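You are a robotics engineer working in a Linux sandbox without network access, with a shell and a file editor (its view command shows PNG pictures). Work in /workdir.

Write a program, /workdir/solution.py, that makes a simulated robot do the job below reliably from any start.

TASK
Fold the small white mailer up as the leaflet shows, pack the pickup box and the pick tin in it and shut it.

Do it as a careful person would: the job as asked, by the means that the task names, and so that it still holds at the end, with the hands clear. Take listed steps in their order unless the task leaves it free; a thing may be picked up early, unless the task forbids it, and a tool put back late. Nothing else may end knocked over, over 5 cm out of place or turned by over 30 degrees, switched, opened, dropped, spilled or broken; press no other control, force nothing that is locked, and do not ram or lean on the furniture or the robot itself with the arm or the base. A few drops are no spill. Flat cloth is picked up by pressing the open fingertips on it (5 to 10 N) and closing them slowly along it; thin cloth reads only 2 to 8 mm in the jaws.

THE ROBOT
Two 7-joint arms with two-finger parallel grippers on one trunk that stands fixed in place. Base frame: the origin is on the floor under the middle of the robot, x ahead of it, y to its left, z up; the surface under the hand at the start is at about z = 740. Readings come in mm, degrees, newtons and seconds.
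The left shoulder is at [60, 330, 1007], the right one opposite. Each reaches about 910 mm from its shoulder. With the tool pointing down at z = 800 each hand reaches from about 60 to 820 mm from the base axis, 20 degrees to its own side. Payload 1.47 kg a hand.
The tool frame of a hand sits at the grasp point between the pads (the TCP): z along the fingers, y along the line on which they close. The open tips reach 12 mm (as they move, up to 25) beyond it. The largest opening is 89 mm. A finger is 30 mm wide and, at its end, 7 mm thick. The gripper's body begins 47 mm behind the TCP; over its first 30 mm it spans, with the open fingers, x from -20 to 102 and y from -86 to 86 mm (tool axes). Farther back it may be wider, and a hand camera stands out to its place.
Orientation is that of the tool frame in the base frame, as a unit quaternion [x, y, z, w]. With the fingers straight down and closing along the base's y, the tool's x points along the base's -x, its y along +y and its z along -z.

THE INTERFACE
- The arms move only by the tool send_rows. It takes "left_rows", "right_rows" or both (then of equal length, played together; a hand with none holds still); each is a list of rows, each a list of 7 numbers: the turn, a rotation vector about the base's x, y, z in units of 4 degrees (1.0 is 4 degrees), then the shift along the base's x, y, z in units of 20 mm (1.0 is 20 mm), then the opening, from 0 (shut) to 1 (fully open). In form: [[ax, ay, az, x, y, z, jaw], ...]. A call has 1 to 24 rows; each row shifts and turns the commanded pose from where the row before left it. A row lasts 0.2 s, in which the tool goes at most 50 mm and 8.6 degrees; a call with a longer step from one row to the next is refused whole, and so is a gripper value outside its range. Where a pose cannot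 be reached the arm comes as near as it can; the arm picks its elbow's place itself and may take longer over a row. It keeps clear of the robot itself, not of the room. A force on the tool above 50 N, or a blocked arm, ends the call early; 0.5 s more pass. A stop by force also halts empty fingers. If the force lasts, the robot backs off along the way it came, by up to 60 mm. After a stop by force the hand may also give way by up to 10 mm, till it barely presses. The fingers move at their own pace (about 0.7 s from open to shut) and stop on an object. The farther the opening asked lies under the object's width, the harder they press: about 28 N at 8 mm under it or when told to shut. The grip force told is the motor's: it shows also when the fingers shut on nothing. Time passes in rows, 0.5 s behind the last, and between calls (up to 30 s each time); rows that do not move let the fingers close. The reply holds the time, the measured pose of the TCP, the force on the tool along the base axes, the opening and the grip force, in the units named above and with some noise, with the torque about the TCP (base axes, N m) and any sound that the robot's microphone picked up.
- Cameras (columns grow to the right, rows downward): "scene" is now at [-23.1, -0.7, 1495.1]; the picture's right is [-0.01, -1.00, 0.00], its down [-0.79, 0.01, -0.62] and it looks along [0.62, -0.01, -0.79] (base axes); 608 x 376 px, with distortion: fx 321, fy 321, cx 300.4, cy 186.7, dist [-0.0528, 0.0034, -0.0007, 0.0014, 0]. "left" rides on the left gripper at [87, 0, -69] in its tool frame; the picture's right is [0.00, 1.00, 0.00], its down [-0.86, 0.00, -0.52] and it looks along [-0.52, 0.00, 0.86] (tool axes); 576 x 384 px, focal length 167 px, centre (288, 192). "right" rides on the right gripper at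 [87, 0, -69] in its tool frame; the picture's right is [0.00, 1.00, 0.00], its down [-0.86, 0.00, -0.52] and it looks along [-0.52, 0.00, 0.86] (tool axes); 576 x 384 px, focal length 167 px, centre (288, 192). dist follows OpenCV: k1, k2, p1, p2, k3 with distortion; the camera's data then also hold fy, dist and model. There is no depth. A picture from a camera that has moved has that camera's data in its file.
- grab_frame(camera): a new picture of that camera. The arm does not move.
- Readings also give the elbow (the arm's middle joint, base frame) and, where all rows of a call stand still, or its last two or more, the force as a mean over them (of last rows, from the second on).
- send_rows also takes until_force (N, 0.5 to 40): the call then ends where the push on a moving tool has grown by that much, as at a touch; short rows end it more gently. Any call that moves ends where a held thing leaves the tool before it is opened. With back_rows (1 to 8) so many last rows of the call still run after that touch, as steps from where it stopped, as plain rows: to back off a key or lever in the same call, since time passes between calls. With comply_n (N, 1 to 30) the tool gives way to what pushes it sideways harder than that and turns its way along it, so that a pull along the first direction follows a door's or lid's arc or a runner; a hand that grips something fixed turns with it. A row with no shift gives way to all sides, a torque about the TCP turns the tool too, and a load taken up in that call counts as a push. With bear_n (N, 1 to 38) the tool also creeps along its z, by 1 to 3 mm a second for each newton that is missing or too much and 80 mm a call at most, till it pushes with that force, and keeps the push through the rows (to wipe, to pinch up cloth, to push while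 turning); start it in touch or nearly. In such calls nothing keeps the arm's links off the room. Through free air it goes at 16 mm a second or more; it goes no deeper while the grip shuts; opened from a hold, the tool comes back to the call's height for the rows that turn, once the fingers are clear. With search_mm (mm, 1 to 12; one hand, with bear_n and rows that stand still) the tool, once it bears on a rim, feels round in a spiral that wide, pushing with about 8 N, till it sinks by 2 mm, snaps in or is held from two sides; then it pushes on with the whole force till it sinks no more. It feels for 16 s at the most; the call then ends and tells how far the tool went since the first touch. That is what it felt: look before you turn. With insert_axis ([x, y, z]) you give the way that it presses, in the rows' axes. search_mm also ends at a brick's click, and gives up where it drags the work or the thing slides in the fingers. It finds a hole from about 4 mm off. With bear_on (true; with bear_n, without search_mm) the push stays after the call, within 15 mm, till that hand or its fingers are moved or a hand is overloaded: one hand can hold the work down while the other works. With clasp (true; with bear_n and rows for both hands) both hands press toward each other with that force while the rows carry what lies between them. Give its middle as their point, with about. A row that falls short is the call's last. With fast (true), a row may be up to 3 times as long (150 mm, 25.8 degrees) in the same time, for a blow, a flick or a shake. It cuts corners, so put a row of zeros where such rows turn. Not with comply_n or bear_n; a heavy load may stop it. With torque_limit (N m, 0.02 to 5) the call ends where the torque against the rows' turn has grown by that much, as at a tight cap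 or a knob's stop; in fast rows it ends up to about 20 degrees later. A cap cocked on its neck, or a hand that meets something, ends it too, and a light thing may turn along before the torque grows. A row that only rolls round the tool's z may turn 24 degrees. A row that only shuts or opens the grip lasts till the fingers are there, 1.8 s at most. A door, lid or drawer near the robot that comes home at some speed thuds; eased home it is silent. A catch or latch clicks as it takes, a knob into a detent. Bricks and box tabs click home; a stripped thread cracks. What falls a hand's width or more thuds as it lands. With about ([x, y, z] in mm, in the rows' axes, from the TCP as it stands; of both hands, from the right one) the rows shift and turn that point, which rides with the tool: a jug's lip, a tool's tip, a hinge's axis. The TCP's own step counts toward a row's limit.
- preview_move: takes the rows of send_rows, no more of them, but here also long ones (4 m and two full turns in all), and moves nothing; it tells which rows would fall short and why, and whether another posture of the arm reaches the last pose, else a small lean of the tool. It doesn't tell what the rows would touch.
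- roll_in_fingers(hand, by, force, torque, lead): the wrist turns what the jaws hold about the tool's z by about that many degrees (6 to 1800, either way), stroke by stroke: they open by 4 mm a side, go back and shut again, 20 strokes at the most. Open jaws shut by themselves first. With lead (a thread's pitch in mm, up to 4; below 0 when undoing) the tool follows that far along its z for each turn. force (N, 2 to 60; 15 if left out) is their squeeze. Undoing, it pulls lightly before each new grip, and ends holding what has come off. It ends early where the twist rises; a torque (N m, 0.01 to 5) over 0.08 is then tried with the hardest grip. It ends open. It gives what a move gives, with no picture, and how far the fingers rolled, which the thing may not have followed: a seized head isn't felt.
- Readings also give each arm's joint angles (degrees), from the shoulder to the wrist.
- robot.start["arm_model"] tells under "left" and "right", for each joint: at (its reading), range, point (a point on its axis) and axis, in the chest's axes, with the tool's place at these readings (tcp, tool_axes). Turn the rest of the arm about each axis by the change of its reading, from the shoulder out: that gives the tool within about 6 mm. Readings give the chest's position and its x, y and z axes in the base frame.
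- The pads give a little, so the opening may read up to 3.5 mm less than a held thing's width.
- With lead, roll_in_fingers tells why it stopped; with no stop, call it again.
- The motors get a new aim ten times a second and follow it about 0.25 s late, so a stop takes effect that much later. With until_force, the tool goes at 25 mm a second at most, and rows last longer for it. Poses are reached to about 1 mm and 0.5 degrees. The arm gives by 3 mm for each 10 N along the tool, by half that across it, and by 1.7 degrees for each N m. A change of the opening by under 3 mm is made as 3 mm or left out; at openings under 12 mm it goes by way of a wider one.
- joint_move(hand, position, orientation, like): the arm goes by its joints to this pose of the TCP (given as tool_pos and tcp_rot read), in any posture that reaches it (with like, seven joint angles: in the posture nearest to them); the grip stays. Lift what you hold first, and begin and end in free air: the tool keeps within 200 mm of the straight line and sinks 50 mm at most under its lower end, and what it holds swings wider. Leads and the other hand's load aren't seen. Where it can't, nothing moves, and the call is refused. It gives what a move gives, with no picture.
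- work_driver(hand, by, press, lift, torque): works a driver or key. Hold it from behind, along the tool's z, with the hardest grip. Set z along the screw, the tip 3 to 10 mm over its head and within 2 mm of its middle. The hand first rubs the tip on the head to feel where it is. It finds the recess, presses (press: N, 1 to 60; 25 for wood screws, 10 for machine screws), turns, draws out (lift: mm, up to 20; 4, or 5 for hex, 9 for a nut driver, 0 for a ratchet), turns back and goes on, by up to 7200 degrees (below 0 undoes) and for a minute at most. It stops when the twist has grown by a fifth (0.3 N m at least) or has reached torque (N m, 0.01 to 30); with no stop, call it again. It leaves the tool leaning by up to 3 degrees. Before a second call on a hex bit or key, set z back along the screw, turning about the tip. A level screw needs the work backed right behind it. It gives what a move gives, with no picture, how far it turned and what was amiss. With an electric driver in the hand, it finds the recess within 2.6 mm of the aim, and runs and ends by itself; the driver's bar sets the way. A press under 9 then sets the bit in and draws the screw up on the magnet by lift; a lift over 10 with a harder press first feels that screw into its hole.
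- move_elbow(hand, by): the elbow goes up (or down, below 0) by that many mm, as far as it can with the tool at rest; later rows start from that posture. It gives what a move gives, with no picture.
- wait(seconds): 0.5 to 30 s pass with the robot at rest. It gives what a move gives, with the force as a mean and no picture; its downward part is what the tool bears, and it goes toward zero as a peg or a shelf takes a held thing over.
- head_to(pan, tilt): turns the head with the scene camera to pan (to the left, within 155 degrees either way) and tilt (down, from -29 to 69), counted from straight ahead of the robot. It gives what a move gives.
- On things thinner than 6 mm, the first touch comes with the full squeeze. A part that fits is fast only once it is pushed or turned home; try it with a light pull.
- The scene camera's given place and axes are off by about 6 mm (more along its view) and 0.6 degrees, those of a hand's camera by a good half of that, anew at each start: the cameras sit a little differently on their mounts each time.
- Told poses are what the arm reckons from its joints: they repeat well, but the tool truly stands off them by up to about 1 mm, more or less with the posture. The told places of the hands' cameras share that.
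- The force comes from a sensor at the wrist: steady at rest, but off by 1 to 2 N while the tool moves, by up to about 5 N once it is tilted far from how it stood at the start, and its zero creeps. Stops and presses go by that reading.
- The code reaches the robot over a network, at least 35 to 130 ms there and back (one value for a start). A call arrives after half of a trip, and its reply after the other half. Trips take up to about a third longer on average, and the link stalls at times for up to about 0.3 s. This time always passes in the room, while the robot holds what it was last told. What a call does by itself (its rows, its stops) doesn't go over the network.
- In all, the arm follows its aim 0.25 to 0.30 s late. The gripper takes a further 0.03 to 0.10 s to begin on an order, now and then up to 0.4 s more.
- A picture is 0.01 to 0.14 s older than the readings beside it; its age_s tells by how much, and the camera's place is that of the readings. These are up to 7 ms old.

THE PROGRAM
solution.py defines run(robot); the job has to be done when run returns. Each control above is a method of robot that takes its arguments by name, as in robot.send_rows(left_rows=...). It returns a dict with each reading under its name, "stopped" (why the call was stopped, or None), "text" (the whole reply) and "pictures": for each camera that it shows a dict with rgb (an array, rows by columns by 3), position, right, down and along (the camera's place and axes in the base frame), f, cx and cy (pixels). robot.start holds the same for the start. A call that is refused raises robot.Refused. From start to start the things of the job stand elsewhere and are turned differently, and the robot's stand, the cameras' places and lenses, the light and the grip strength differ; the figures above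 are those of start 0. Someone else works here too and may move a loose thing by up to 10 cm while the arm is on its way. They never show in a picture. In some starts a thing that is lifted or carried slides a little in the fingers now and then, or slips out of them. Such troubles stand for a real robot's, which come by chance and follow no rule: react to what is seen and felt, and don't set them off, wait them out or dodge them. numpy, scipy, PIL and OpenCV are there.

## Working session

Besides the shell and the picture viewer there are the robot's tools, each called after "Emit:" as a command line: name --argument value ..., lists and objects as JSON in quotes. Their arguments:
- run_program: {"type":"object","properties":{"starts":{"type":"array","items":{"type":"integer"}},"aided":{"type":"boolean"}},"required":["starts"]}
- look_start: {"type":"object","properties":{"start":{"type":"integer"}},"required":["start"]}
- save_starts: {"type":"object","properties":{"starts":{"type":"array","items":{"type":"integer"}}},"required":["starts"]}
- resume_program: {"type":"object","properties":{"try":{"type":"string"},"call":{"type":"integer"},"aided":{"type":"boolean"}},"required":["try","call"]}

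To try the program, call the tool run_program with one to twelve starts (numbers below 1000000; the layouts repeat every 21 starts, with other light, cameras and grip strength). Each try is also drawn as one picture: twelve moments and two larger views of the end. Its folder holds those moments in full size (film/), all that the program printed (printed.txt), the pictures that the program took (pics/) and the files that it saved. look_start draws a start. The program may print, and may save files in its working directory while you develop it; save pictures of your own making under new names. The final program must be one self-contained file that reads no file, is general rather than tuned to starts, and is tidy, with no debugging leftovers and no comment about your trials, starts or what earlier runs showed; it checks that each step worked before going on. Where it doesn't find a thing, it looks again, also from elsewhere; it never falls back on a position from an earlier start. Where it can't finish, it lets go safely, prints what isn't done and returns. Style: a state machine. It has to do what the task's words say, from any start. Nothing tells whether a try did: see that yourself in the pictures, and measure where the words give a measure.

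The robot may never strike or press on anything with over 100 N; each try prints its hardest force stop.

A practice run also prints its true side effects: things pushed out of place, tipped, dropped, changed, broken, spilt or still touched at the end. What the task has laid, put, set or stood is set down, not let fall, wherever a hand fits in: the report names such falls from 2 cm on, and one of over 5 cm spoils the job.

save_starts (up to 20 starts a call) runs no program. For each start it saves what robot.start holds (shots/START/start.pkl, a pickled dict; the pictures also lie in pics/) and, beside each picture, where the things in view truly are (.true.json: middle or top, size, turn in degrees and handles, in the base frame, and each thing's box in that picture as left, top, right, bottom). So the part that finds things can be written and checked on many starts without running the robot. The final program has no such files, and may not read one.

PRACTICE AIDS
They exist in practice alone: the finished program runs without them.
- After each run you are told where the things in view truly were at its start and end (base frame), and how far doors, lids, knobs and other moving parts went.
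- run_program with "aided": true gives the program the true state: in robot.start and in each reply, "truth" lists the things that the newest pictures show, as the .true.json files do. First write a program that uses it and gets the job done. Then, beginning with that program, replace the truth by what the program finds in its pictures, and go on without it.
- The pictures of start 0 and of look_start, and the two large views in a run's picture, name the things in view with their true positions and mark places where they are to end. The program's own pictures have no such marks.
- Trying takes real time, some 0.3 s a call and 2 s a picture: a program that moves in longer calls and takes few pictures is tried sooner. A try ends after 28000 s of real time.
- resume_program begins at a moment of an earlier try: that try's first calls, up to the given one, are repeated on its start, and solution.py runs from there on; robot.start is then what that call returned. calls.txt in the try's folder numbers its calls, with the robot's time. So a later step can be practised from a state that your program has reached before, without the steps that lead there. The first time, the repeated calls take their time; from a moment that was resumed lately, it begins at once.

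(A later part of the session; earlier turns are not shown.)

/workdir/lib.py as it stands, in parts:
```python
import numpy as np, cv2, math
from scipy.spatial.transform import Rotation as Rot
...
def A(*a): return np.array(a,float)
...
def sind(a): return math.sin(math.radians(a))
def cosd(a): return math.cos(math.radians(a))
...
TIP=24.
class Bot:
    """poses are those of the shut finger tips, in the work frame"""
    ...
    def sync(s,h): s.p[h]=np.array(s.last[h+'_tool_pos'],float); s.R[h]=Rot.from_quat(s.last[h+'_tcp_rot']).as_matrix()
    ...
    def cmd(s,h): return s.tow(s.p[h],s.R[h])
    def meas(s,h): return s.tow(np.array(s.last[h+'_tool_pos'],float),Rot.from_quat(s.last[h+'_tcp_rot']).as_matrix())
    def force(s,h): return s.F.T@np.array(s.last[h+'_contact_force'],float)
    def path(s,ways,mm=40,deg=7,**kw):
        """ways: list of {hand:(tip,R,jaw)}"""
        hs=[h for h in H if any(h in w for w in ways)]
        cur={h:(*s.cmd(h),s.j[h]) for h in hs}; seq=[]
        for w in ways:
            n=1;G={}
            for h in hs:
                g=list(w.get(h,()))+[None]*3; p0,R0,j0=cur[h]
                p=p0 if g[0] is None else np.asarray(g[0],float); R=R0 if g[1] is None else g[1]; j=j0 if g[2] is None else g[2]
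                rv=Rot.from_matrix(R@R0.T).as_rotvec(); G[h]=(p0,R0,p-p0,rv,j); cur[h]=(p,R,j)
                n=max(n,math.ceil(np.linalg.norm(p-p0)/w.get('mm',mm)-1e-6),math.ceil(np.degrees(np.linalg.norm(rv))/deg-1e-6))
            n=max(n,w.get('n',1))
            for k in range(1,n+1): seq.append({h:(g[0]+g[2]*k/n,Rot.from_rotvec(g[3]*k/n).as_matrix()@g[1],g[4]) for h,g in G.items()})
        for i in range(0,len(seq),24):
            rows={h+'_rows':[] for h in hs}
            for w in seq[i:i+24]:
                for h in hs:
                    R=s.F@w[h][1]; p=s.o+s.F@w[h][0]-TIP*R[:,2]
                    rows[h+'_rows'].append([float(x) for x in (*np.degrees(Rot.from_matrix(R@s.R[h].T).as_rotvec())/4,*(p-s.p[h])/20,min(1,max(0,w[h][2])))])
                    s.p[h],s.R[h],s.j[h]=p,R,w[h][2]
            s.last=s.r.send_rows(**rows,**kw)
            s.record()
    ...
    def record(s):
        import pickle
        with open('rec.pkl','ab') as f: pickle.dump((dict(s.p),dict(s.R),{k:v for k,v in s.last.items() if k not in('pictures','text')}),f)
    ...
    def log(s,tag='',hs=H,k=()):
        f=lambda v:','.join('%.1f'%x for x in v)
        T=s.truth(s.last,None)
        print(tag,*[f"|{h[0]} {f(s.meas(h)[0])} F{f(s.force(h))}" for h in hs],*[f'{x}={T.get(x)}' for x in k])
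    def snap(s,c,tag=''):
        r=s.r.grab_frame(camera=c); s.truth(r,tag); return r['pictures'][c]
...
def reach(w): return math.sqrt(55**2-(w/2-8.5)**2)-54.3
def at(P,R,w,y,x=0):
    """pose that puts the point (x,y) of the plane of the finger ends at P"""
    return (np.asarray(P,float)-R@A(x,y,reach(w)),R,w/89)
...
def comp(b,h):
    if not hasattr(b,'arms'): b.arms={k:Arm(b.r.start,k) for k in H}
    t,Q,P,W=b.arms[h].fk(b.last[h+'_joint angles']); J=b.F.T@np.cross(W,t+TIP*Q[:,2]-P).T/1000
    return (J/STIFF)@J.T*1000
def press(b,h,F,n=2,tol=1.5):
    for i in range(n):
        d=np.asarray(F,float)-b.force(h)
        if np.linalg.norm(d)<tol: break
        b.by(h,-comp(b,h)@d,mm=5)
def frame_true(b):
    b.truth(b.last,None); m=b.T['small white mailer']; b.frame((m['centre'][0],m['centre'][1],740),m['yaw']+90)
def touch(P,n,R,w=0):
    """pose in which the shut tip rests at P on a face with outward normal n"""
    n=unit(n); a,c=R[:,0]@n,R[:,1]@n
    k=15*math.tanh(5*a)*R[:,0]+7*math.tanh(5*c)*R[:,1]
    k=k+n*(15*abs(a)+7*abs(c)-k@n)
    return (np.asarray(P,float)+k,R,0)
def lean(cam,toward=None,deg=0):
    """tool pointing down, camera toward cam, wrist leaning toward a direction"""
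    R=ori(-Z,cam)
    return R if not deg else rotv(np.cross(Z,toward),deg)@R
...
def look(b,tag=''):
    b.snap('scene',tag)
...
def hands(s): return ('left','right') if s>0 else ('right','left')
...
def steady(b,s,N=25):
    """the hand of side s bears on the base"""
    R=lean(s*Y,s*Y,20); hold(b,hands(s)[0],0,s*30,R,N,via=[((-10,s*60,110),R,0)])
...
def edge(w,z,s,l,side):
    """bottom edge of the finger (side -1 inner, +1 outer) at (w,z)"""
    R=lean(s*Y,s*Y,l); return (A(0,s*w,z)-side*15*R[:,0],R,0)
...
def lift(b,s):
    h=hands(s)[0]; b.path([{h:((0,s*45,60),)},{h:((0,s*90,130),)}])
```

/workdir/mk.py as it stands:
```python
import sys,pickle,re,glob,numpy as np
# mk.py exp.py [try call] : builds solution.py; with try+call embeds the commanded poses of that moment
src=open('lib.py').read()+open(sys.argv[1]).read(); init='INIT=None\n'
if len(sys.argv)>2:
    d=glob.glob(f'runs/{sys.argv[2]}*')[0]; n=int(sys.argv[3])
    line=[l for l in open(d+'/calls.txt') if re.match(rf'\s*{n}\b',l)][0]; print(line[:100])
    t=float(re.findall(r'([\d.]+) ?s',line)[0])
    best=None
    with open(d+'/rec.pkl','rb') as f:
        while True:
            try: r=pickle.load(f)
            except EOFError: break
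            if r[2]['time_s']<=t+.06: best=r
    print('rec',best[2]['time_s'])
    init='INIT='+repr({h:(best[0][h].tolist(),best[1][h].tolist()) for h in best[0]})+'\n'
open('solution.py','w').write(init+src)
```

Emit:
resume_program --try "028_start16" --call 58 --aided true

```text
start 16: the program ran to its end; ended at 197 s after 45 calls; force stops 0; side effects: pk box is still touched; picture: runs/029_start16/film.png
truly, at the start (base frame, mm): small white mailer middle [471.0, -55.0, 741.0], turned -97.0 degrees; pickup box middle [539.0, 278.0, 749.0], turned -98.0 degrees; small white mailer inside top [475.0, -56.0, 743.0], turned -97.0 degrees; pick tin middle [532.0, -305.0, 748.0], turned 9.0 degrees; small white mailer left inner wall middle [494.0, 127.0, 741.0], turned to 0.0 degrees (shut 90.0, open 0.0); small white mailer left wall top middle [490.0, 95.0, 741.0], turned to 0.0 degrees (shut 90.0, open 0.0); small white mailer left front ear middle [403.0, 63.0, 741.0], turned to -0.0 degrees (shut 90.0, open 0.0); small white mailer left outer wall middle [486.0, 62.0, 741.0], turned to -0.0 degrees (shut 90.0, open 0.0); small white mailer right inner wall middle [449.0, -237.0, 741.0], turned to 0.0 degrees (shut 90.0, open 0.0); small white mailer right wall top middle [453.0, -205.0, 741.0], turned to 0.0 degrees (shut 90.0, open 0.0); small white mailer right outer wall middle [457.0, -172.0, 741.0], turned to -0.0 degrees (shut 90.0, open 0.0); small white mailer right front ear middle [376.0, -153.0, 741.0], turned to -0.0 degrees (shut 90.0, open 0.0); small white mailer left back ear middle [566.0, 43.0, 741.0], turned to 0.0 degrees (shut 90.0, open 0.0); small white mailer right back ear middle [539.0, -173.0,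 741.0], turned to 0.0 degrees (shut 90.0, open 0.0); small white mailer front wall middle [389.0, -45.0, 741.0], turned to 0.0 degrees (shut 90.0, open 0.0); small white mailer left lid wing middle [648.0, 22.0, 741.0], turned to 0.0 degrees (shut 90.0, open 0.0)
truly, at the end (base frame, mm): small white mailer middle [474.0, -11.0, 741.0], turned -92.0 degrees; pickup box middle [539.0, 278.0, 749.0], turned -98.0 degrees; small white mailer inside top [478.0, -11.0, 743.0], turned -92.0 degrees; pick tin middle [532.0, -305.0, 748.0], turned 9.0 degrees; small white mailer right front ear middle [431.0, -95.0, 775.0], turned to 87.0 degrees (shut 90.0, open 0.0); small white mailer right back ear middle [517.0, -98.0, 777.0], turned to 86.8 degrees (shut 90.0, open 0.0); small white mailer right outer wall middle [470.0, -129.0, 742.0], turned to 0.0 degrees (shut 90.0, open 0.0); small white mailer front wall middle [411.0, -8.0, 769.0], turned to 72.4 degrees (shut 90.0, open 0.0); small white mailer back wall middle [542.0, -13.0, 768.0], turned to 62.2 degrees (shut 90.0, open 0.0); small white mailer right wall top middle [469.0, -161.0, 742.0], turned to 0.1 degrees (shut 90.0, open 0.0); small white mailer left back ear middle [524.0, 75.0, 777.0], turned to 84.8 degrees (shut 90.0, open 0.0); small white mailer left front ear middle [437.0, 78.0, 775.0], turned to 85.4 degrees (shut 90.0, open 0.0); small white mailer lid middle [599.0, -15.0, 824.0], turned to -27.1 degrees (shut 90.0, open 0.0); small white mailer left lid wing middle [603.0, 83.0, 824.0], turned to 0.0 degrees (shut 90.0, open 0.0); small white mailer right inner wall middle [468.0, -194.0, 742.0], turned to 0.0 degrees (shut 90.0, open 0.0); small white mailer right lid wing middle [595.0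, -114.0, 824.0], turned to 0.0 degrees (shut 90.0, open 0.0)
truly, parts that move: small white mailer left inner wall turns from 90 (shut) to 0 (open) degrees: 0 at the start, 0 to 11.5 on the way, 0.3 at the end; small white mailer left wall top turns from 90 (shut) to 0 (open) degrees: 0 at the start, 0 to 12.4 on the way, 0.1 at the end; small white mailer left front ear turns from 90 (shut) to 0 (open) degrees: -0 at the start, -72.4 to 166.9 on the way, 85.4 at the end; small white mailer left outer wall turns from 90 (shut) to 0 (open) degrees: -0 at the start, -0 to 13.1 on the way, 0.5 at the end; small white mailer right inner wall turns from 90 (shut) to 0 (open) degrees: 0 at the start, 0 to 0 on the way, 0 at the end; small white mailer right wall top turns from 90 (shut) to 0 (open) degrees: 0 at the start, 0 to 0.1 on the way, 0.1 at the end; small white mailer right outer wall turns from 90 (shut) to 0 (open) degrees: -0 at the start, -0 to 0.2 on the way, 0 at the end; small white mailer right front ear turns from 90 (shut) to 0 (open) degrees: -0 at the start, -72.4 to 166.1 on the way, 87 at the end
at |r 107.1,-125.4,30.5 F0.7,0.0,-0.1 rbe=-28.2 bw=78.8 fw=88.7 l=-27.4
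over |r 42.9,-55.5,25.6 F0.1,-0.2,-0.1 rbe=170.0 bw=77.9 fw=88.8 l=-27.2
rest |r -0.2,-170.0,100.8 F0.5,0.4,0.0 rbe=86.9 bw=77.9 fw=88.7 l=-27.2 M=477,-8,741/-2/0
at |r -108.2,-125.2,30.8 F0.7,-0.1,-0.1 rfe=-34.0 bw=77.9 fw=88.7 l=-27.2
over |r -43.8,-55.7,26.5 F1.3,-1.3,-0.2 rfe=166.1 bw=77.9 fw=79.2 l=-27.2
rest |r -0.4,-170.5,101.1 F0.5,-0.3,0.0 rfe=87.1 bw=77.9 fw=79.3 l=-27.2 M=477,-8,741/-2/0
   T  M=475,-8,741/-2/0 l=-27.1 lbe=-29.0 lfe=-33.7 rbe=86.9 rfe=87.1
at |l 108.0,124.1,29.6 F-0.9,0.5,-0.7 lbe=-29.0 bw=77.8 fw=79.3 l=-27.1
over |l 44.8,55.0,24.6 F-1.9,1.6,0.2 lbe=165.7 bw=62.1 fw=79.3 l=-27.1
rest |l 0.5,169.5,100.1 F-1.6,1.2,-1.1 lbe=84.9 bw=62.1 fw=79.3 l=-27.1 M=475,-8,741/-2/0
at |l -107.1,124.8,29.8 F-0.8,0.2,-0.2 lfe=-33.7 bw=62.1 fw=79.3 l=-27.1
over |l -43.3,56.2,25.4 F0.2,0.3,-0.4 lfe=166.9 bw=62.1 fw=72.5 l=-27.1
rest |l 0.9,171.6,99.4 F-0.7,0.3,-0.7 lfe=85.5 bw=62.1 fw=72.4 l=-27.1 M=475,-8,741/-2/0
   T  M=475,-8,741/-2/0 bw=62.1 fw=72.4 l=-27.1 lbe=84.9 lfe=85.5 rbe=86.9 rfe=87.0
push |l 1.8,229.1,0.4 F-0.6,5.6,7.0 low=0.0 lwt=-0.0 liw=0.1
lift |l 1.5,228.1,14.1 F1.9,5.4,0.2 low=3.2 lwt=3.6 liw=3.2
top |l 0.5,215.5,52.1 F-0.3,3.1,0.6 low=13.1 lwt=12.4 liw=11.5
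off |l 0.2,239.9,31.1 F0.0,0.2,0.2 low=0.5 lwt=0.1 liw=0.3
under |l 1.0,227.6,10.2 F-0.5,0.9,-0.7 low=0.5 lwt=0.1 liw=0.3
30 |l 1.0,188.0,44.3 F-1.1,0.3,-0.6 low=0.5 lwt=0.1 liw=0.3
75 |l 0.5,126.7,90.4 F-0.9,0.8,-0.6 low=0.5 lwt=0.1 liw=0.3 fw=72.4 bw=62.2
90 |l 0.7,101.0,93.5 F-0.7,0.6,-0.7 |r -3.4,-34.0,7.7 F0.2,-2.7,23.9 low=0.5 lwt=0.1 liw=0.3 fw=72.4 bw=62.2
45 |l 0.8,72.3,84.3 F-0.4,0.3,-0.4 low=0.5 lwt=0.1 liw=None fw=72.4 bw=62.2
flat |l 0.8,44.7,63.4 F-0.3,-0.1,-0.1 low=0.5 lwt=0.1 liw=None fw=72.4 bw=62.2
135 |l 0.1,43.3,36.1 F-0.2,-0.2,0.2 low=0.5 lwt=0.1 liw=None fw=72.4 bw=62.2
170 |l 0.4,59.6,21.3 F-0.2,-0.3,0.1 low=0.5 lwt=0.1 liw=0.3 fw=72.4 bw=62.2
w79 |l 0.6,63.9,19.6 F0.0,-0.2,0.0 low=0.5 lwt=0.1 liw=0.3 fw=72.4 bw=62.2
w83 |l 0.5,68.2,19.7 F-0.1,-0.1,0.3 low=0.5 lwt=0.1 liw=0.3 fw=72.4 bw=62.2
w88 |l 1.3,73.0,19.9 F-0.1,-0.2,0.3 low=0.5 lwt=0.1 liw=0.3 fw=72.4 bw=62.2
free |l 0.6,45.5,113.5 F-0.6,0.1,-0.4 low=None lwt=None liw=None fw=72.4 bw=62.2 M=474,-11,741/-2/0
   T  M=474,-11,741/-2/0 bw=62.2 fw=72.4 l=-27.1 lbe=84.8 lfe=85.4 rbe=86.8 rfe=87.0
```

```bash
cd /workdir
cat >> lib.py <<'E'
def earpose(t,e,s,r=36,z=24):
    if e>0: tw,lam=np.interp(t,(0,30,60,90,120),(0,10,30,60,85)),np.interp(t,(30,120),(35,28))
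    else: tw,lam=-np.interp(t,(60,150),(0,50)),np.interp(t,(60,150),(20,25))
    R=lean(s*Y,A(-sind(tw),s*cosd(tw),0),lam)
    d=A(-e*sind(t),s*cosd(t),0); n=A(e*cosd(t),s*sind(t),0)
    return touch(A(e*56,s*85,z)+r*d+1.5*n,n,R)
def ears(b,s):
    h=hands(s)[0]; c=h[0]
    for e,k in ((1,c+'be'),(-1,c+'fe')):
        K=(k,'bw','fw','l'); R=earpose(0,e,s)[1]
        b.path([{h:((e*60,s*190,100),R,0)},{h:((e*108,s*185,45),)},{h:((e*108,s*124,30),)}]+[{h:earpose(t,e,s),'mm':15} for t in (0,30,60,90,120,145,163)]); b.log('over',[h],K)
        b.path([{h:earpose(t,e,s),'mm':20} for t in (145,120,90,65)]+[{h:((e*25,s*150,45),)},{h:((0,s*170,100),)}]); b.log('rest',[h],K+('M',))
def side(b,s):
    h=hands(s)[0]; c=h[0]; K=(c+'ow',c+'wt',c+'iw'); K2=K+('fw','bw')
    E=lambda w,z,l,sd,mm=15:{h:edge(w,z,s,l,sd),'mm':mm}
    b.path([E(225,60,0,-1,40),E(219,8,0,-1,40)]); F0=b.force(h)
    b.path([E(219,-1.5,0,-1,4),E(204,-1.5,0,-1,4)]); b.log('push',[h],K)
    b.path([E(203,15,0,-1,3)]); b.log('lift',[h],K)
    b.path([E(199,31,0,-1,8),E(192,46,8,-1,8),E(184,58,18,-1,10),E(172,68,28,-1,10)]); b.log('curl',[h],K)
    arc=lambda t,l,r=92:E(88.2+r*cosd(t),1.5+r*sind(t),l,-1)
    b.path([E(155,70,30,-1),arc(55,30)]); b.log('55',[h],K)
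    b.path([arc(70,30),arc(85,27)]); b.log('85',[h],K2)
    b.path([arc(97,23),E(58,89,18,-1)]); b.log('45',[h],K2); b.snap(h,None)
    b.path([E(42,80,14,-1),E(30,66,10,-1)]); b.log('flat',[h],K2)
    b.path([E(52,55,8,1),E(54,45,6,1),E(58,35,4,1)]); b.log('135',[h],K2)
    b.path([E(68,25,2,1,10),E(74,22,0,1,6)]); b.log('170',[h],K2)
    for w in (79,83,88):
        b.path([E(w,20,0,1,4)]); b.log(f'w{w}',[h],K2)
    b.path([E(60,25,0,1),E(50,60,8,1),E(60,110,15,1,25)]); b.log('free',[h],K2+('M',))
E
cat > e1.py <<'E'
def run(robot):
    b=Bot(robot); frame_true(b)
    b.path([{'left':(None,None,.3),'n':3},{'left':((-55,45,100),)},{'right':((60,-200,200),lean(-Y)),'left':((-10,70,120),lean(Y,Y,20),0)}]); b.log('',k=('M',))
    steady(b,1,15); b.log('',k=('M',)); frame_true(b); ears(b,-1); lift(b,1)
    steady(b,-1,15); b.log('',k=('M',)); frame_true(b); ears(b,1); look(b)
    side(b,1); look(b)
E
python3 mk.py e1.py 028 58
```

```text
58 112.8 s grab_frame

rec 112.8
```

Emit:
resume_program --try "028_start16" --call 58 --aided true

```text
start 16: the program ran to its end; ended at 178 s after 29 calls; force stops 1, the hardest at 50 N; side effects: pk box is still touched; pk box left inner is still touched; picture: runs/030_start16/film.png
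truly, at the start (base frame, mm): small white mailer middle [471.0, -55.0, 741.0], turned -97.0 degrees; pickup box middle [539.0, 278.0, 749.0], turned -98.0 degrees; small white mailer inside top [475.0, -56.0, 743.0], turned -97.0 degrees; pick tin middle [532.0, -305.0, 748.0], turned 9.0 degrees; small white mailer left inner wall middle [494.0, 127.0, 741.0], turned to 0.0 degrees (shut 90.0, open 0.0); small white mailer left wall top middle [490.0, 95.0, 741.0], turned to 0.0 degrees (shut 90.0, open 0.0); small white mailer left front ear middle [403.0, 63.0, 741.0], turned to -0.0 degrees (shut 90.0, open 0.0); small white mailer left outer wall middle [486.0, 62.0, 741.0], turned to -0.0 degrees (shut 90.0, open 0.0); small white mailer right inner wall middle [449.0, -237.0, 741.0], turned to 0.0 degrees (shut 90.0, open 0.0); small white mailer right wall top middle [453.0, -205.0, 741.0], turned to 0.0 degrees (shut 90.0, open 0.0); small white mailer right outer wall middle [457.0, -172.0, 741.0], turned to -0.0 degrees (shut 90.0, open 0.0); small white mailer right front ear middle [376.0, -153.0, 741.0], turned to -0.0 degrees (shut 90.0, open 0.0); small white mailer left back ear middle [566.0, 43.0, 741.0], turned to 0.0 degrees (shut 90.0, open 0.0); small white mailer right back ear middle [539.0, -173.0, 741.0], turned to 0.0 degrees (shut 90.0, open 0.0); small white mailer front wall middle [389.0, -45.0, 741.0], turned to 0.0 degrees (shut 90.0, open 0.0); small white mailer left lid wing middle [648.0, 22.0, 741.0], turned to 0.0 degrees (shut 90.0, open 0.0)
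truly, at the end (base frame, mm): small white mailer middle [482.0, 9.0, 741.0], turned -91.0 degrees; pickup box middle [539.0, 278.0, 749.0], turned -98.0 degrees; small white mailer inside top [486.0, 9.0, 743.0], turned -91.0 degrees; pick tin middle [532.0, -305.0, 748.0], turned 9.0 degrees; small white mailer left inner wall middle [483.0, 73.0, 786.0], turned to 94.2 degrees (shut 90.0, open 0.0); small white mailer right front ear middle [445.0, -80.0, 773.0], turned to 80.1 degrees (shut 90.0, open 0.0); small white mailer left wall top middle [483.0, 96.0, 803.0], turned to 40.7 degrees (shut 90.0, open 0.0); small white mailer right back ear middle [523.0, -81.0, 776.0], turned to 79.4 degrees (shut 90.0, open 0.0); small white mailer left outer wall middle [483.0, 98.0, 771.0], turned to 88.3 degrees (shut 90.0, open 0.0); small white mailer right outer wall middle [480.0, -109.0, 742.0], turned to 0.2 degrees (shut 90.0, open 0.0); small white mailer left front ear middle [448.0, 94.0, 773.0], turned to 89.1 degrees (shut 90.0, open 0.0); small white mailer left back ear middle [525.0, 93.0, 776.0], turned to 88.7 degrees (shut 90.0, open 0.0); small white mailer front wall middle [423.0, 9.0, 770.0], turned to 81.0 degrees (shut 90.0, open 0.0); small white mailer back wall middle [547.0, 8.0, 769.0], turned to 68.9 degrees (shut 90.0, open 0.0); small white mailer right wall top middle [480.0, -142.0, 742.0], turned to 0.2 degrees (shut 90.0, open 0.0); small white mailer lid middle [596.0, 7.0, 832.0], turned to -26.3 degrees (shut 90.0, open 0.0)
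truly, parts that move: small white mailer left inner wall turns from 90 (shut) to 0 (open) degrees: 0 at the start, 0 to 106.3 on the way, 94.2 at the end; small white mailer left wall top turns from 90 (shut) to 0 (open) degrees: 0 at the start, 0 to 64.4 on the way, 40.7 at the end; small white mailer left front ear turns from 90 (shut) to 0 (open) degrees: -0 at the start, -33.8 to 158.8 on the way, 89.1 at the end; small white mailer left outer wall turns from 90 (shut) to 0 (open) degrees: -0 at the start, -0 to 91.1 on the way, 88.3 at the end; small white mailer right inner wall turns from 90 (shut) to 0 (open) degrees: 0 at the start, 0 to 0 on the way, 0 at the end; small white mailer right wall top turns from 90 (shut) to 0 (open) degrees: 0 at the start, 0 to 0.6 on the way, 0.2 at the end; small white mailer right outer wall turns from 90 (shut) to 0 (open) degrees: -0 at the start, -0 to 0.2 on the way, 0.2 at the end; small white mailer right front ear turns from 90 (shut) to 0 (open) degrees: -0 at the start, -34.1 to 158.8 on the way, 80.1 at the end
 |l -9.6,70.7,120.1 F-0.7,0.3,-0.4 |r 59.1,-201.2,200.7 F0.3,0.2,0.0 M=479,-14,742/0/0
 |l -0.9,31.0,8.0 F1.7,-0.5,11.7 |r 59.2,-201.2,200.8 F0.3,0.2,-0.1 M=479,-14,741/0/0
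over |r 35.9,-65.4,20.4 F-0.5,-0.1,-0.3 rbe=157.1 bw=78.3 fw=88.7 l=-27.2
rest |r -0.4,-171.1,101.2 F0.7,-0.2,-0.3 rbe=79.9 bw=78.3 fw=86.0 l=-27.2 M=478,-11,741/-1/0
over |r -37.6,-63.0,19.3 F0.9,-0.6,-0.6 rfe=158.8 bw=78.4 fw=79.3 l=-26.9
rest |r -0.1,-170.5,101.1 F0.5,-0.3,0.2 rfe=80.5 bw=78.4 fw=79.3 l=-26.9 M=482,-7,741/0/0
 |l -0.2,90.0,129.7 F-0.5,0.2,-0.7 |r -2.7,-31.9,7.9 F1.8,1.0,14.2 M=481,-6,741/0/0
over |l 37.7,65.3,19.7 F-1.4,2.1,0.6 lbe=152.8 bw=68.6 fw=79.3 l=-26.8
rest |l -0.6,171.0,99.5 F-1.5,1.2,-0.5 lbe=77.5 bw=68.4 fw=79.3 l=None M=481,-7,741/0/0
over |l -37.0,63.2,18.4 F0.5,0.1,1.0 lfe=158.8 bw=77.5 fw=82.4 l=-26.8
rest |l 0.1,171.2,99.7 F-0.3,0.2,-0.3 lfe=80.9 bw=68.9 fw=81.4 l=None M=481,-7,741/0/0
   T  M=481,-7,741/0/0 bw=68.9 fw=81.4 l=-26.8 lbe=77.5 lfe=80.9 rfe=80.4 rwt=0.6
push |l 0.7,225.0,0.4 F-2.4,9.3,7.3 low=0.0 lwt=0.0 liw=-0.0
lift |l 0.4,222.8,14.6 F0.6,7.9,0.8 low=2.5 lwt=4.5 liw=4.2
curl |l 0.2,185.3,61.7 F-0.6,1.7,-0.5 low=11.8 lwt=38.6 liw=15.8
55 |l -0.1,155.0,69.4 F-0.4,1.6,-0.5 low=19.7 lwt=58.5 liw=15.6
85 |l -0.0,110.2,86.7 F-1.1,1.7,-0.1 low=48.3 lwt=62.1 liw=14.0 fw=81.4 bw=68.8
45 |l -0.1,72.8,84.9 F-0.6,1.0,0.1 low=71.3 lwt=64.4 liw=13.1 fw=81.1 bw=68.6
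flat |l 0.0,44.4,65.8 F-2.4,1.8,5.9 low=91.0 lwt=63.9 liw=30.0 fw=81.1 bw=69.0
135 |l 0.7,39.8,40.8 F-0.1,-2.9,8.4 low=91.1 lwt=43.0 liw=93.4 fw=81.0 bw=68.8
170 |l 1.2,44.5,35.1 F-3.2,-13.4,20.5 low=89.0 lwt=39.1 liw=106.3 fw=81.0 bw=68.8
   >> stopped in row 2 (right hand): the force on the tool passed its limit at 50 N (the readings are from after the stop); the commanded pose is now the measured one
FORCE |l 1.7,47.6,33.4 F-0.6,-0.9,0.7 |r -6.2,-41.1,8.7 F-0.9,-1.2,3.0
```

```bash
cd /workdir && cat > rec.py <<'E'
import pickle,sys,glob,numpy as np
np.set_printoptions(precision=1,suppress=True,linewidth=200)
d=sorted(glob.glob(f'runs/{sys.argv[1]}*'))[0]; f=open(d+'/rec.pkl','rb'); i=0
a,b=(int(sys.argv[2]),int(sys.argv[3])) if len(sys.argv)>2 else (0,999)
while True:
    try: p,R,r=pickle.load(f)
    except EOFError: break
    if a<=i<b: print(i,r['time_s'],*[f"{h[0]} {np.array(r[h+'_tool_pos'])} e{np.array(r[h+'_tool_pos'])-p[h]} F{np.array(r[h+'_contact_force'])}" for h in('left','right')])
    i+=1
E
python3 rec.py 030 2 17
```

```text
2 121.3 l [477.9  25.3 770.5] e[ 5.2 -1.5  7.7] F[ 1.7 -0.5 11.7] r [ 538.1 -215.1  964.8] e[-0.9 -1.1  0.8] F[ 0.3  0.2 -0.1]
3 126.9 l [476.9  28.  770.2] e[4.2 1.2 7.4] F[-0.2  3.8 13.3] r [503.7 -80.2 781.6] e[-1.6 -0.8  0.2] F[-0.5 -0.1 -0.3]
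4 130.4 l [476.9  27.8 770.2] e[4.2 1.  7.4] F[ 0.2  3.5 13.1] r [ 471.3 -195.5  861.6] e[-0.3 -1.   1.3] F[ 0.7 -0.2 -0.3]
5 135.2 l [478.2  27.6 770.2] e[5.5 0.8 7.4] F[ 1.6  2.5 12.2] r [449.1 -83.4 781.1] e[-0.3 -0.1  1. ] F[ 0.9 -0.6 -0.6]
6 137.5 l [478.1  27.6 770.2] e[5.4 0.8 7.4] F[ 1.5  2.8 12.4] r [ 479.3 -192.7  863.7] e[-0.1 -0.4  1.2] F[ 0.5 -0.3  0.2]
7 139.1 l [479.   84.4 892.6] e[0.  0.2 0. ] F[-0.5  0.3 -0.1] r [ 479.6 -192.7  863.8] e[ 0.2 -0.4  1.3] F[ 0.3 -0.2 -0.1]
8 141.9 l [479.1  84.2 892.3] e[ 0.1 -0.  -0.3] F[-0.5  0.1 -0.7] r [478.5 -53.3 779.8] e[-0.5 -1.1  1.1] F[ 0.5 -0.3  0.1]
9 143.2 l [479.   84.2 892.3] e[ 0.  -0.  -0.3] F[-0.5  0.3 -0.7] r [476.  -54.  770.6] e[3.5 0.4 7.6] F[ 1.6  0.1 11.1]
10 144.0 l [479.   84.2 892.3] e[ 0.  -0.  -0.3] F[-0.5  0.1 -0.7] r [475.9 -54.1 770.6] e[4.3 1.  9.1] F[ 2.5  1.5 12. ]
11 144.8 l [478.9  84.2 892.3] e[-0.1 -0.  -0.3] F[-0.5  0.2 -0.7] r [475.9 -54.1 770.5] e[4.5 0.7 9.5] F[ 1.8  1.  14.2]
12 150.2 l [507.6  60.3 780.9] e[ 0.3  0.9 -0.5] F[-1.4  2.1  0.6] r [475.8 -54.6 770.7] e[4.4 0.2 9.7] F[ 1.6 -0.8 15.2]
13 153.1 l [473.1 175.4 859.8] e[-0.5  0.9 -0.5] F[-1.5  1.2 -0.5] r [475.7 -54.6 770.7] e[4.3 0.2 9.7] F[ 1.5 -0.3 15.8]
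14 157.9 l [451.7  63.7 780.2] e[0.3 0.4 0.1] F[0.5 0.1 1. ] r [475.7 -54.6 770.7] e[4.3 0.2 9.7] F[ 1.4 -0.6 15.1]
15 160.1 l [481.5 173.5 862.2] e[ 0.1  1.2 -0.3] F[-0.3  0.2 -0.3] r [475.7 -54.6 770.7] e[4.3 0.2 9.7] F[ 1.3 -0.7 15.7]
16 161.8 l [481.1 229.1 771.7] e[ 0.1  1.1 -0.3] F[-0.2  0.3  0.3] r [475.7 -54.6 770.7] e[4.3 0.2 9.7] F[ 1.6 -0.1 14.9]
```

View /workdir/runs/030_start16/film.png

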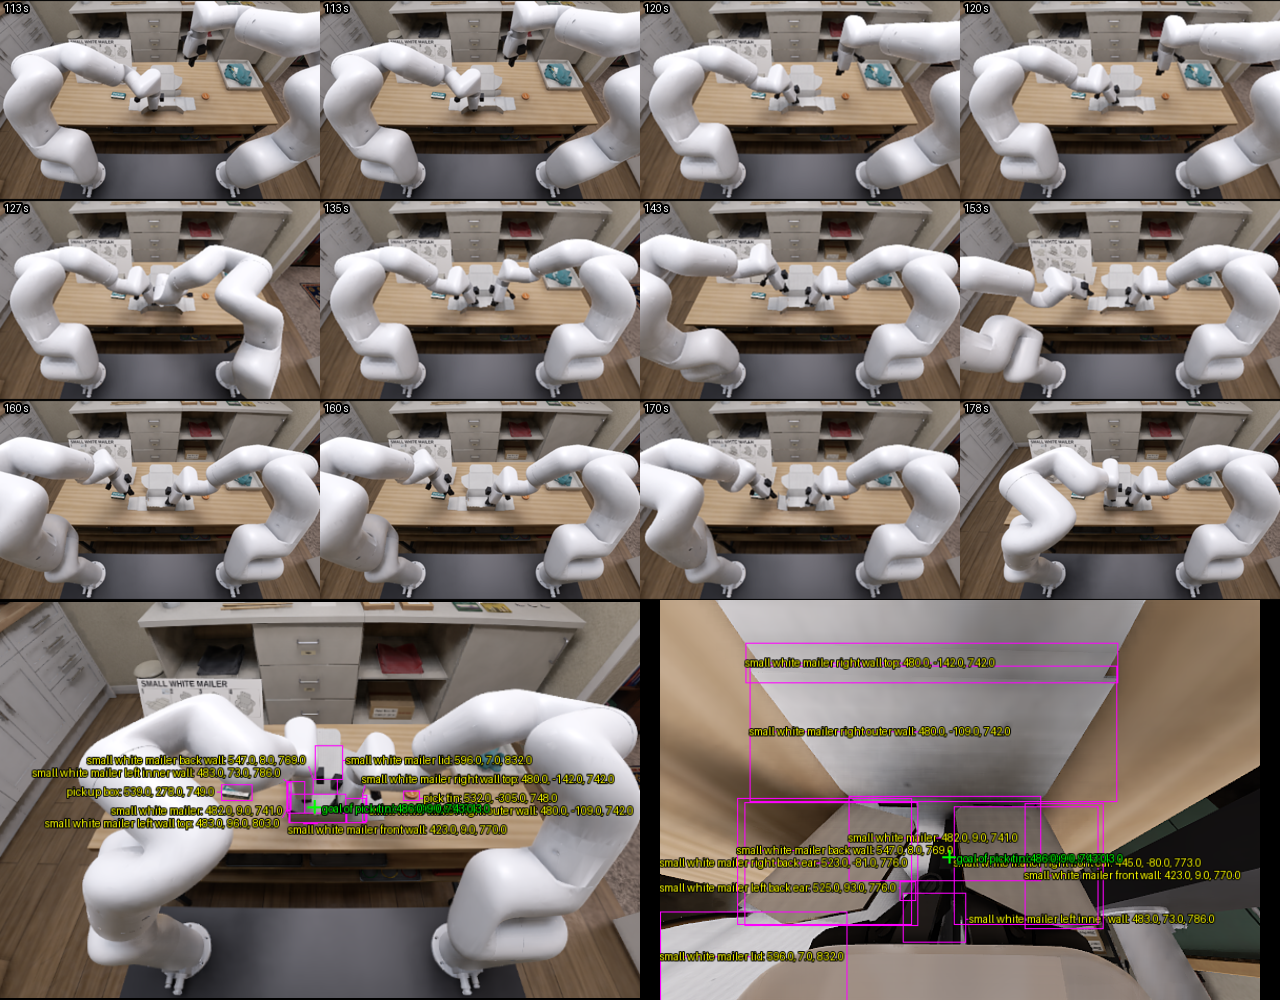

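```bash
cd /workdir && cat >> lib.py <<'E'
def brace(b,s,N=25):
    """the hand of side s presses on the two ears there, which sets both end walls upright"""
    h=hands(s)[0]; R=lean(s*Y); K=('fw','bw',h[0]+'fe',h[0]+'be','l')
    P=lambda z,w,F=0:(at(A(0,s*87,z)-comp(b,h)@A(0,0,F),R,w,0))
    b.path([{h:P(110,86)},{h:P(70,86)}]); b.log('above',[h],K)
    b.path([{h:P(60,86,10),'mm':5}]); b.log('touch',[h],K)
    b.path([{h:P(58,w,15)} for w in (82,78,74,70,66,62)]+[{h:P(57,62,N),'n':2}]); b.log('braced',[h],K+('M',))
def side(b,s):
    h=hands(s)[0]; c=h[0]; K=(c+'ow',c+'wt',c+'iw'); K2=K+('fw','bw')
    E=lambda w,z,l,sd,mm=15:{h:edge(w,z,s,l,sd),'mm':mm}
    b.path([E(225,60,0,-1,40),E(219,8,0,-1,40)]); F0=b.force(h)
    b.path([E(219,-1.5,0,-1,4),E(204,-1.5,0,-1,4)]); b.log('push',[h],K)
    b.path([E(203,15,0,-1,3)]); b.log('lift',[h],K)
    arc=lambda t,l,r=92:E(88.2+r*cosd(t),1.5+r*sind(t),l,-1)
    b.path([E(199,31,0,-1,8),E(192,46,8,-1,8),E(184,58,18,-1,10),E(172,68,28,-1,10),E(155,70,30,-1),arc(55,30),arc(70,30),arc(85,27),arc(97,23),E(58,89,18,-1)]); b.log('45',[h],K2)
    b.path([E(42,80,10,-1),E(33,68,0,-1)]); b.log('flat',[h],K2+('M',))
    R=lean(-X); Q=lambda w,z,o:(A(0,s*(w+o/2),z+reach(o)),R,o/89)
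    b.path([{h:((0,s*46,66),R,0)}],deg=20); b.log('turned',[h],K2)
    b.path([{h:Q(49,66,o)} for o in (15,30,45,60)]+[{h:Q(49,66,60),'n':2}]); b.log('open',[h],K2)
    b.path([{h:Q(50,55,60),'mm':8},{h:Q(53,44,60),'mm':8}]); b.log('120',[h],K2)
    b.path([{h:Q(59,34,55),'mm':8},{h:Q(66,27,40),'mm':8}]); b.log('150',[h],K2)
    for o in (30,20,12,0):
        b.path([{h:(A(0,s*84.8,22),R,o/89),'n':2}]); b.log(f'o{o}',[h],K2); print(b.last[h+'_width'],b.last[h+'_grip_force'])
    b.path([{h:(None,None,.45)},{h:((0,s*80,100),)}]); b.log('free',[h],K2+('M',))
E
cat > e1.py <<'E'
def run(robot):
    b=Bot(robot); frame_true(b)
    b.path([{'right':((0,-35,40),)},{'right':((0,-60,110),)}])
    brace(b,-1); frame_true(b); look(b); b.snap('left')
    side(b,1); look(b)
E
grep grab runs/030_start16/calls.txt; python3 mk.py e1.py 030 75
```

```text
4 12.4 s grab_frame
8 21.1 s grab_frame
29 61.1 s grab_frame
58 112.8 s grab_frame
75 160.2 s grab_frame
83 172.5 s grab_frame
75 160.2 s grab_frame

rec 160.1
```

Emit:
resume_program --try "030_start16" --call 75 --aided true

```text
start 16: the program ran to its end; ended at 168 s after 4 calls; force stops 0; side effects: pk box right front ear is still touched; pk box right back ear is still touched; picture: runs/031_start16/film.png
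truly, at the start (base frame, mm): small white mailer middle [471.0, -55.0, 741.0], turned -97.0 degrees; pickup box middle [539.0, 278.0, 749.0], turned -98.0 degrees; small white mailer inside top [475.0, -56.0, 743.0], turned -97.0 degrees; pick tin middle [532.0, -305.0, 748.0], turned 9.0 degrees; small white mailer left inner wall middle [494.0, 127.0, 741.0], turned to 0.0 degrees (shut 90.0, open 0.0); small white mailer left wall top middle [490.0, 95.0, 741.0], turned to 0.0 degrees (shut 90.0, open 0.0); small white mailer left front ear middle [403.0, 63.0, 741.0], turned to -0.0 degrees (shut 90.0, open 0.0); small white mailer left outer wall middle [486.0, 62.0, 741.0], turned to -0.0 degrees (shut 90.0, open 0.0); small white mailer right inner wall middle [449.0, -237.0, 741.0], turned to 0.0 degrees (shut 90.0, open 0.0); small white mailer right wall top middle [453.0, -205.0, 741.0], turned to 0.0 degrees (shut 90.0, open 0.0); small white mailer right outer wall middle [457.0, -172.0, 741.0], turned to -0.0 degrees (shut 90.0, open 0.0); small white mailer right front ear middle [376.0, -153.0, 741.0], turned to -0.0 degrees (shut 90.0, open 0.0); small white mailer left back ear middle [566.0, 43.0, 741.0], turned to 0.0 degrees (shut 90.0, open 0.0); small white mailer right back ear middle [539.0, -173.0, 741.0], turned to 0.0 degrees (shut 90.0, open 0.0); small white mailer front wall middle [389.0, -45.0, 741.0], turned to 0.0 degrees (shut 90.0, open 0.0); small white mailer left lid wing middle [648.0, 22.0, 741.0], turned to 0.0 degrees (shut 90.0, open 0.0)
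truly, at the end (base frame, mm): small white mailer middle [480.0, -7.0, 741.0], turned -90.0 degrees; pickup box middle [539.0, 278.0, 749.0], turned -98.0 degrees; small white mailer inside top [484.0, -7.0, 743.0], turned -90.0 degrees; pick tin middle [532.0, -305.0, 748.0], turned 9.0 degrees; small white mailer right front ear middle [450.0, -96.0, 769.0], turned to 79.9 degrees (shut 90.0, open 0.0); small white mailer right back ear middle [513.0, -97.0, 771.0], turned to 78.8 degrees (shut 90.0, open 0.0); small white mailer right outer wall middle [480.0, -125.0, 742.0], turned to 0.1 degrees (shut 90.0, open 0.0); small white mailer right lid wing middle [565.0, -106.0, 846.0], turned to 0.0 degrees (shut 90.0, open 0.0); small white mailer right wall top middle [480.0, -158.0, 742.0], turned to 0.6 degrees (shut 90.0, open 0.0); small white mailer front wall middle [428.0, -7.0, 771.0], turned to 92.2 degrees (shut 90.0, open 0.0); small white mailer back wall middle [536.0, -8.0, 771.0], turned to 86.1 degrees (shut 90.0, open 0.0); small white mailer left lid wing middle [566.0, 91.0, 846.0], turned to 0.0 degrees (shut 90.0, open 0.0); small white mailer right inner wall middle [479.0, -190.0, 742.0], turned to 0.0 degrees (shut 90.0, open 0.0); small white mailer left inner wall middle [482.0, 176.0, 742.0], turned to -0.0 degrees (shut 90.0, open 0.0); small white mailer left wall top middle [481.0, 144.0, 741.0], turned to 0.0 degrees (shut 90.0, open 0.0); small white mailer lid middle [565.0, -8.0, 845.0], turned to -26.8 degrees (shut 90.0, open 0.0)
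truly, parts that move: small white mailer left inner wall turns from 90 (shut) to 0 (open) degrees: 0 at the start, 0 to 0 on the way, -0 at the end; small white mailer left wall top turns from 90 (shut) to 0 (open) degrees: 0 at the start, 0 to 0 on the way, 0 at the end; small white mailer left front ear turns from 90 (shut) to 0 (open) degrees: -0 at the start, -33.8 to 158.8 on the way, 80.9 at the end; small white mailer left outer wall turns from 90 (shut) to 0 (open) degrees: -0 at the start, -0 to 0.1 on the way, 0 at the end; small white mailer right inner wall turns from 90 (shut) to 0 (open) degrees: 0 at the start, 0 to 0 on the way, 0 at the end; small white mailer right wall top turns from 90 (shut) to 0 (open) degrees: 0 at the start, 0 to 0.6 on the way, 0.6 at the end; small white mailer right outer wall turns from 90 (shut) to 0 (open) degrees: -0 at the start, -0 to 0.2 on the way, 0.1 at the end; small white mailer right front ear turns from 90 (shut) to 0 (open) degrees: -0 at the start, -34.1 to 158.8 on the way, 79.9 at the end
above |r -0.1,-87.8,59.2 F0.5,0.2,0.0 fw=81.4 bw=68.9 rfe=80.4 rbe=None l=None
touch |r -3.1,-88.8,47.8 F0.4,0.1,6.0 fw=86.1 bw=75.5 rfe=79.7 rbe=None l=None
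   >> stopped in row 7 (right hand): the held thing left the tool; the commanded pose is now the measured one
FORCE |l -0.1,171.8,99.9 F-0.6,0.4,-0.4 |r -6.9,-89.3,51.3 F0.2,-0.4,4.1
```

```bash
cd /workdir && python3 - <<'E'
s=open('lib.py').read()
old=s[s.index("        for i in range(0,len(seq),24):"):s.index("        for h in hs:\n            e=np.linalg.norm(s.meas(h)[0]-s.cmd(h)[0])")]
new='''        while seq:
            rows={h+'_rows':[] for h in hs}; part,seq=seq[:24],seq[24:]; before={h:(*s.cmd(h),s.j[h]) for h in H}
            for w in part:
                for h in hs:
                    R=s.F@w[h][1]; p=s.o+s.F@w[h][0]-TIP*R[:,2]
                    rows[h+'_rows'].append([float(x) for x in (*np.degrees(Rot.from_matrix(R@s.R[h].T).as_rotvec())/4,*(p-s.p[h])/20,min(1,max(0,w[h][2])))])
                    s.p[h],s.R[h],s.j[h]=p,R,w[h][2]
            s.last=s.r.send_rows(**rows,**kw)
            s.record()
            extra=[l for l in s.last['text'].split('\\n') if not l.startswith(('time_s','left_','right_','chest','stops so far','head pan','left joints','right joints'))]
            extra=[l.replace('the force on the tool changed by as much as was asked; the commanded pose now lies on the row\\'s line, as far along as the tool got','touch') for l in extra]
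            if extra: print('   >>',' | '.join(extra)[:300])
            if s.last['stopped']:
                if 'held thing' in s.last['text']:
                    k=int(re.search(r'stopped in row (\\d+)',s.last['text'])[1])
                    for h in H: s.sync(h)
                    seq=[before|w for w in part[k-1:]+seq]; hs=H; continue
                for h in hs: s.sync(h)
                if 'until_force' not in kw: s.log('FORCE'); raise SystemExit
                break
'''
s=s.replace(old,new).replace("import numpy as np, cv2, math","import numpy as np, cv2, math, re")
s=s.replace("""    b.path([{h:P(58,w,15)} for w in (82,78,74,70,66,62)]+[{h:P(57,62,N),'n':2}]); b.log('braced',[h],K+('M',))""",
"""    b.path([{h:(None,None,60/89),'n':3}]); b.log('drawn',[h],K+('M',)); print(b.last[h+'_width'],b.last[h+'_grip_force'])
    press(b,h,(0,0,N),tol=4); b.log('braced',[h],K+('M',)); print(b.last[h+'_width'],b.last[h+'_grip_force'])""")
open('lib.py','w').write(s)
E
python3 mk.py e1.py 030 75
```

```text
75 160.2 s grab_frame

rec 160.1
```

Emit:
resume_program --try "030_start16" --call 75 --aided true

```text
start 16: the program ran to its end; ended at 195 s after 23 calls; force stops 0; side effects: pk box right front ear is still touched; pk box right back ear is still touched; picture: runs/032_start16/film.png
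truly, at the start (base frame, mm): small white mailer middle [471.0, -55.0, 741.0], turned -97.0 degrees; pickup box middle [539.0, 278.0, 749.0], turned -98.0 degrees; small white mailer inside top [475.0, -56.0, 743.0], turned -97.0 degrees; pick tin middle [532.0, -305.0, 748.0], turned 9.0 degrees; small white mailer left inner wall middle [494.0, 127.0, 741.0], turned to 0.0 degrees (shut 90.0, open 0.0); small white mailer left wall top middle [490.0, 95.0, 741.0], turned to 0.0 degrees (shut 90.0, open 0.0); small white mailer left front ear middle [403.0, 63.0, 741.0], turned to -0.0 degrees (shut 90.0, open 0.0); small white mailer left outer wall middle [486.0, 62.0, 741.0], turned to -0.0 degrees (shut 90.0, open 0.0); small white mailer right inner wall middle [449.0, -237.0, 741.0], turned to 0.0 degrees (shut 90.0, open 0.0); small white mailer right wall top middle [453.0, -205.0, 741.0], turned to 0.0 degrees (shut 90.0, open 0.0); small white mailer right outer wall middle [457.0, -172.0, 741.0], turned to -0.0 degrees (shut 90.0, open 0.0); small white mailer right front ear middle [376.0, -153.0, 741.0], turned to -0.0 degrees (shut 90.0, open 0.0); small white mailer left back ear middle [566.0, 43.0, 741.0], turned to 0.0 degrees (shut 90.0, open 0.0); small white mailer right back ear middle [539.0, -173.0, 741.0], turned to 0.0 degrees (shut 90.0, open 0.0); small white mailer front wall middle [389.0, -45.0, 741.0], turned to 0.0 degrees (shut 90.0, open 0.0); small white mailer left lid wing middle [648.0, 22.0, 741.0], turned to 0.0 degrees (shut 90.0, open 0.0)
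truly, at the end (base frame, mm): small white mailer middle [488.0, -9.0, 742.0], turned -90.0 degrees; pickup box middle [539.0, 278.0, 749.0], turned -98.0 degrees; small white mailer inside top [492.0, -9.0, 744.0], turned -90.0 degrees; pick tin middle [532.0, -305.0, 748.0], turned 9.0 degrees; small white mailer right front ear middle [459.0, -98.0, 769.0], turned to 81.5 degrees (shut 90.0, open 0.0); small white mailer right back ear middle [520.0, -98.0, 770.0], turned to 79.4 degrees (shut 90.0, open 0.0); small white mailer right outer wall middle [489.0, -127.0, 742.0], turned to 1.0 degrees (shut 90.0, open 0.0); small white mailer left lid wing middle [568.0, 90.0, 849.0], turned to 0.0 degrees (shut 90.0, open 0.0); small white mailer right wall top middle [489.0, -160.0, 742.0], turned to 0.5 degrees (shut 90.0, open 0.0); small white mailer front wall middle [435.0, -9.0, 771.0], turned to 91.9 degrees (shut 90.0, open 0.0); small white mailer left back ear middle [519.0, 81.0, 772.0], turned to 77.6 degrees (shut 90.0, open 0.0); small white mailer left front ear middle [458.0, 79.0, 770.0], turned to 80.9 degrees (shut 90.0, open 0.0); small white mailer right inner wall middle [490.0, -192.0, 743.0], turned to 0.0 degrees (shut 90.0, open 0.0); small white mailer lid middle [569.0, -9.0, 847.0], turned to -26.6 degrees (shut 90.0, open 0.0); small white mailer right lid wing middle [570.0, -108.0, 847.0], turned to 0.0 degrees (shut 90.0, open 0.0); small white mailer back wall middle [543.0, -9.0, 772.0], turned to 88.3 degrees (shut 90.0, open 0.0)
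truly, parts that move: small white mailer left inner wall turns from 90 (shut) to 0 (open) degrees: 0 at the start, 0 to 7.2 on the way, 0 at the end; small white mailer left wall top turns from 90 (shut) to 0 (open) degrees: 0 at the start, 0 to 37.3 on the way, 37.3 at the end; small white mailer left front ear turns from 90 (shut) to 0 (open) degrees: -0 at the start, -0 to 88.5 on the way, 80.9 at the end; small white mailer left outer wall turns from 90 (shut) to 0 (open) degrees: -0 at the start, -0 to 1.6 on the way, 0.2 at the end; small white mailer right inner wall turns from 90 (shut) to 0 (open) degrees: 0 at the start, 0 to 0 on the way, 0 at the end; small white mailer right wall top turns from 90 (shut) to 0 (open) degrees: 0 at the start, 0 to 0.6 on the way, 0.5 at the end; small white mailer right outer wall turns from 90 (shut) to 0 (open) degrees: -0 at the start, -0 to 1 on the way, 1 at the end; small white mailer right front ear turns from 90 (shut) to 0 (open) degrees: -0 at the start, -0 to 81.8 on the way, 81.5 at the end
above |r -1.0,-88.2,59.3 F0.3,0.1,-0.3 fw=81.4 bw=68.9 rfe=80.4 rbe=79.7 l=None
touch |r -3.3,-88.3,47.6 F0.3,-0.3,6.0 fw=85.1 bw=73.9 rfe=80.5 rbe=81.1 l=None
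drawn |r -5.3,-87.9,49.5 F-4.2,0.4,11.3 fw=92.6 bw=82.1 rfe=80.6 rbe=80.1 l=None M=486,-6,741/0/0
61.9 3.5
braced |r -15.9,-89.2,34.7 F1.9,1.0,14.2 fw=92.5 bw=89.9 rfe=80.6 rbe=79.7 l=None M=490,-6,743/0/1
63.7 6.0
   T  M=490,-6,743/0/1 bw=89.9 fw=92.5 lfe=80.9 rbe=79.7 rfe=80.6 row=0.9 rwt=0.6
   T  M=490,-6,743/0/1 bw=89.9 fw=92.5 lfe=80.9 rbe=79.7 rfe=80.6 row=0.9 rwt=0.6
push |l 0.9,225.1,0.5 F-0.1,9.2,5.9 low=0.2 lwt=0.0 liw=-0.0
lift |l -0.0,220.7,14.6 F0.2,4.5,0.0 low=1.6 lwt=7.7 liw=7.2
45 |l -0.2,71.8,84.3 F-0.4,0.6,-0.3 low=0.2 lwt=None liw=None fw=91.8 bw=None
flat |l -0.2,48.2,67.7 F-0.3,-0.1,0.1 low=0.2 lwt=None liw=None fw=91.8 bw=88.3 M=489,-9,742/0/1
turned |l 0.2,46.6,66.1 F-0.1,0.2,-0.1 low=0.2 lwt=None liw=None fw=91.8 bw=88.3
open |l 0.5,78.9,62.7 F-0.1,-0.1,0.3 low=0.2 lwt=37.3 liw=0.0 fw=91.8 bw=88.2
120 |l 0.5,83.0,40.1 F-0.1,-0.1,0.3 low=0.2 lwt=37.3 liw=0.0 fw=91.8 bw=88.2
150 |l 0.3,86.2,26.4 F0.0,0.1,0.3 low=0.2 lwt=37.3 liw=0.0 fw=91.8 bw=88.3
o30 |l 0.1,84.9,22.5 F0.1,-0.2,0.2 low=0.2 lwt=37.3 liw=0.0 fw=91.8 bw=88.3
30.4 0.1
o20 |l -0.1,85.0,22.6 F0.0,-0.1,0.1 low=0.2 lwt=37.3 liw=0.0 fw=91.8 bw=88.3
20.3 0.0
o12 |l 0.4,85.1,21.7 F-0.1,-0.1,0.2 low=0.2 lwt=37.3 liw=0.0 fw=91.9 bw=88.3
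12.5 0.1
o0 |l -0.2,83.2,21.6 F0.1,-3.1,0.3 low=0.2 lwt=37.3 liw=0.0 fw=91.8 bw=88.3
3.1 24.4
free |l -0.1,79.4,100.4 F-0.1,-0.1,0.2 low=None lwt=None liw=None fw=91.9 bw=88.3 M=488,-9,742/0/0
   T  M=488,-9,742/0/0 bw=88.3 fw=91.9 l=-26.6 lbe=77.6 lfe=80.9 rbe=79.4 rfe=81.5 row=1.0
```

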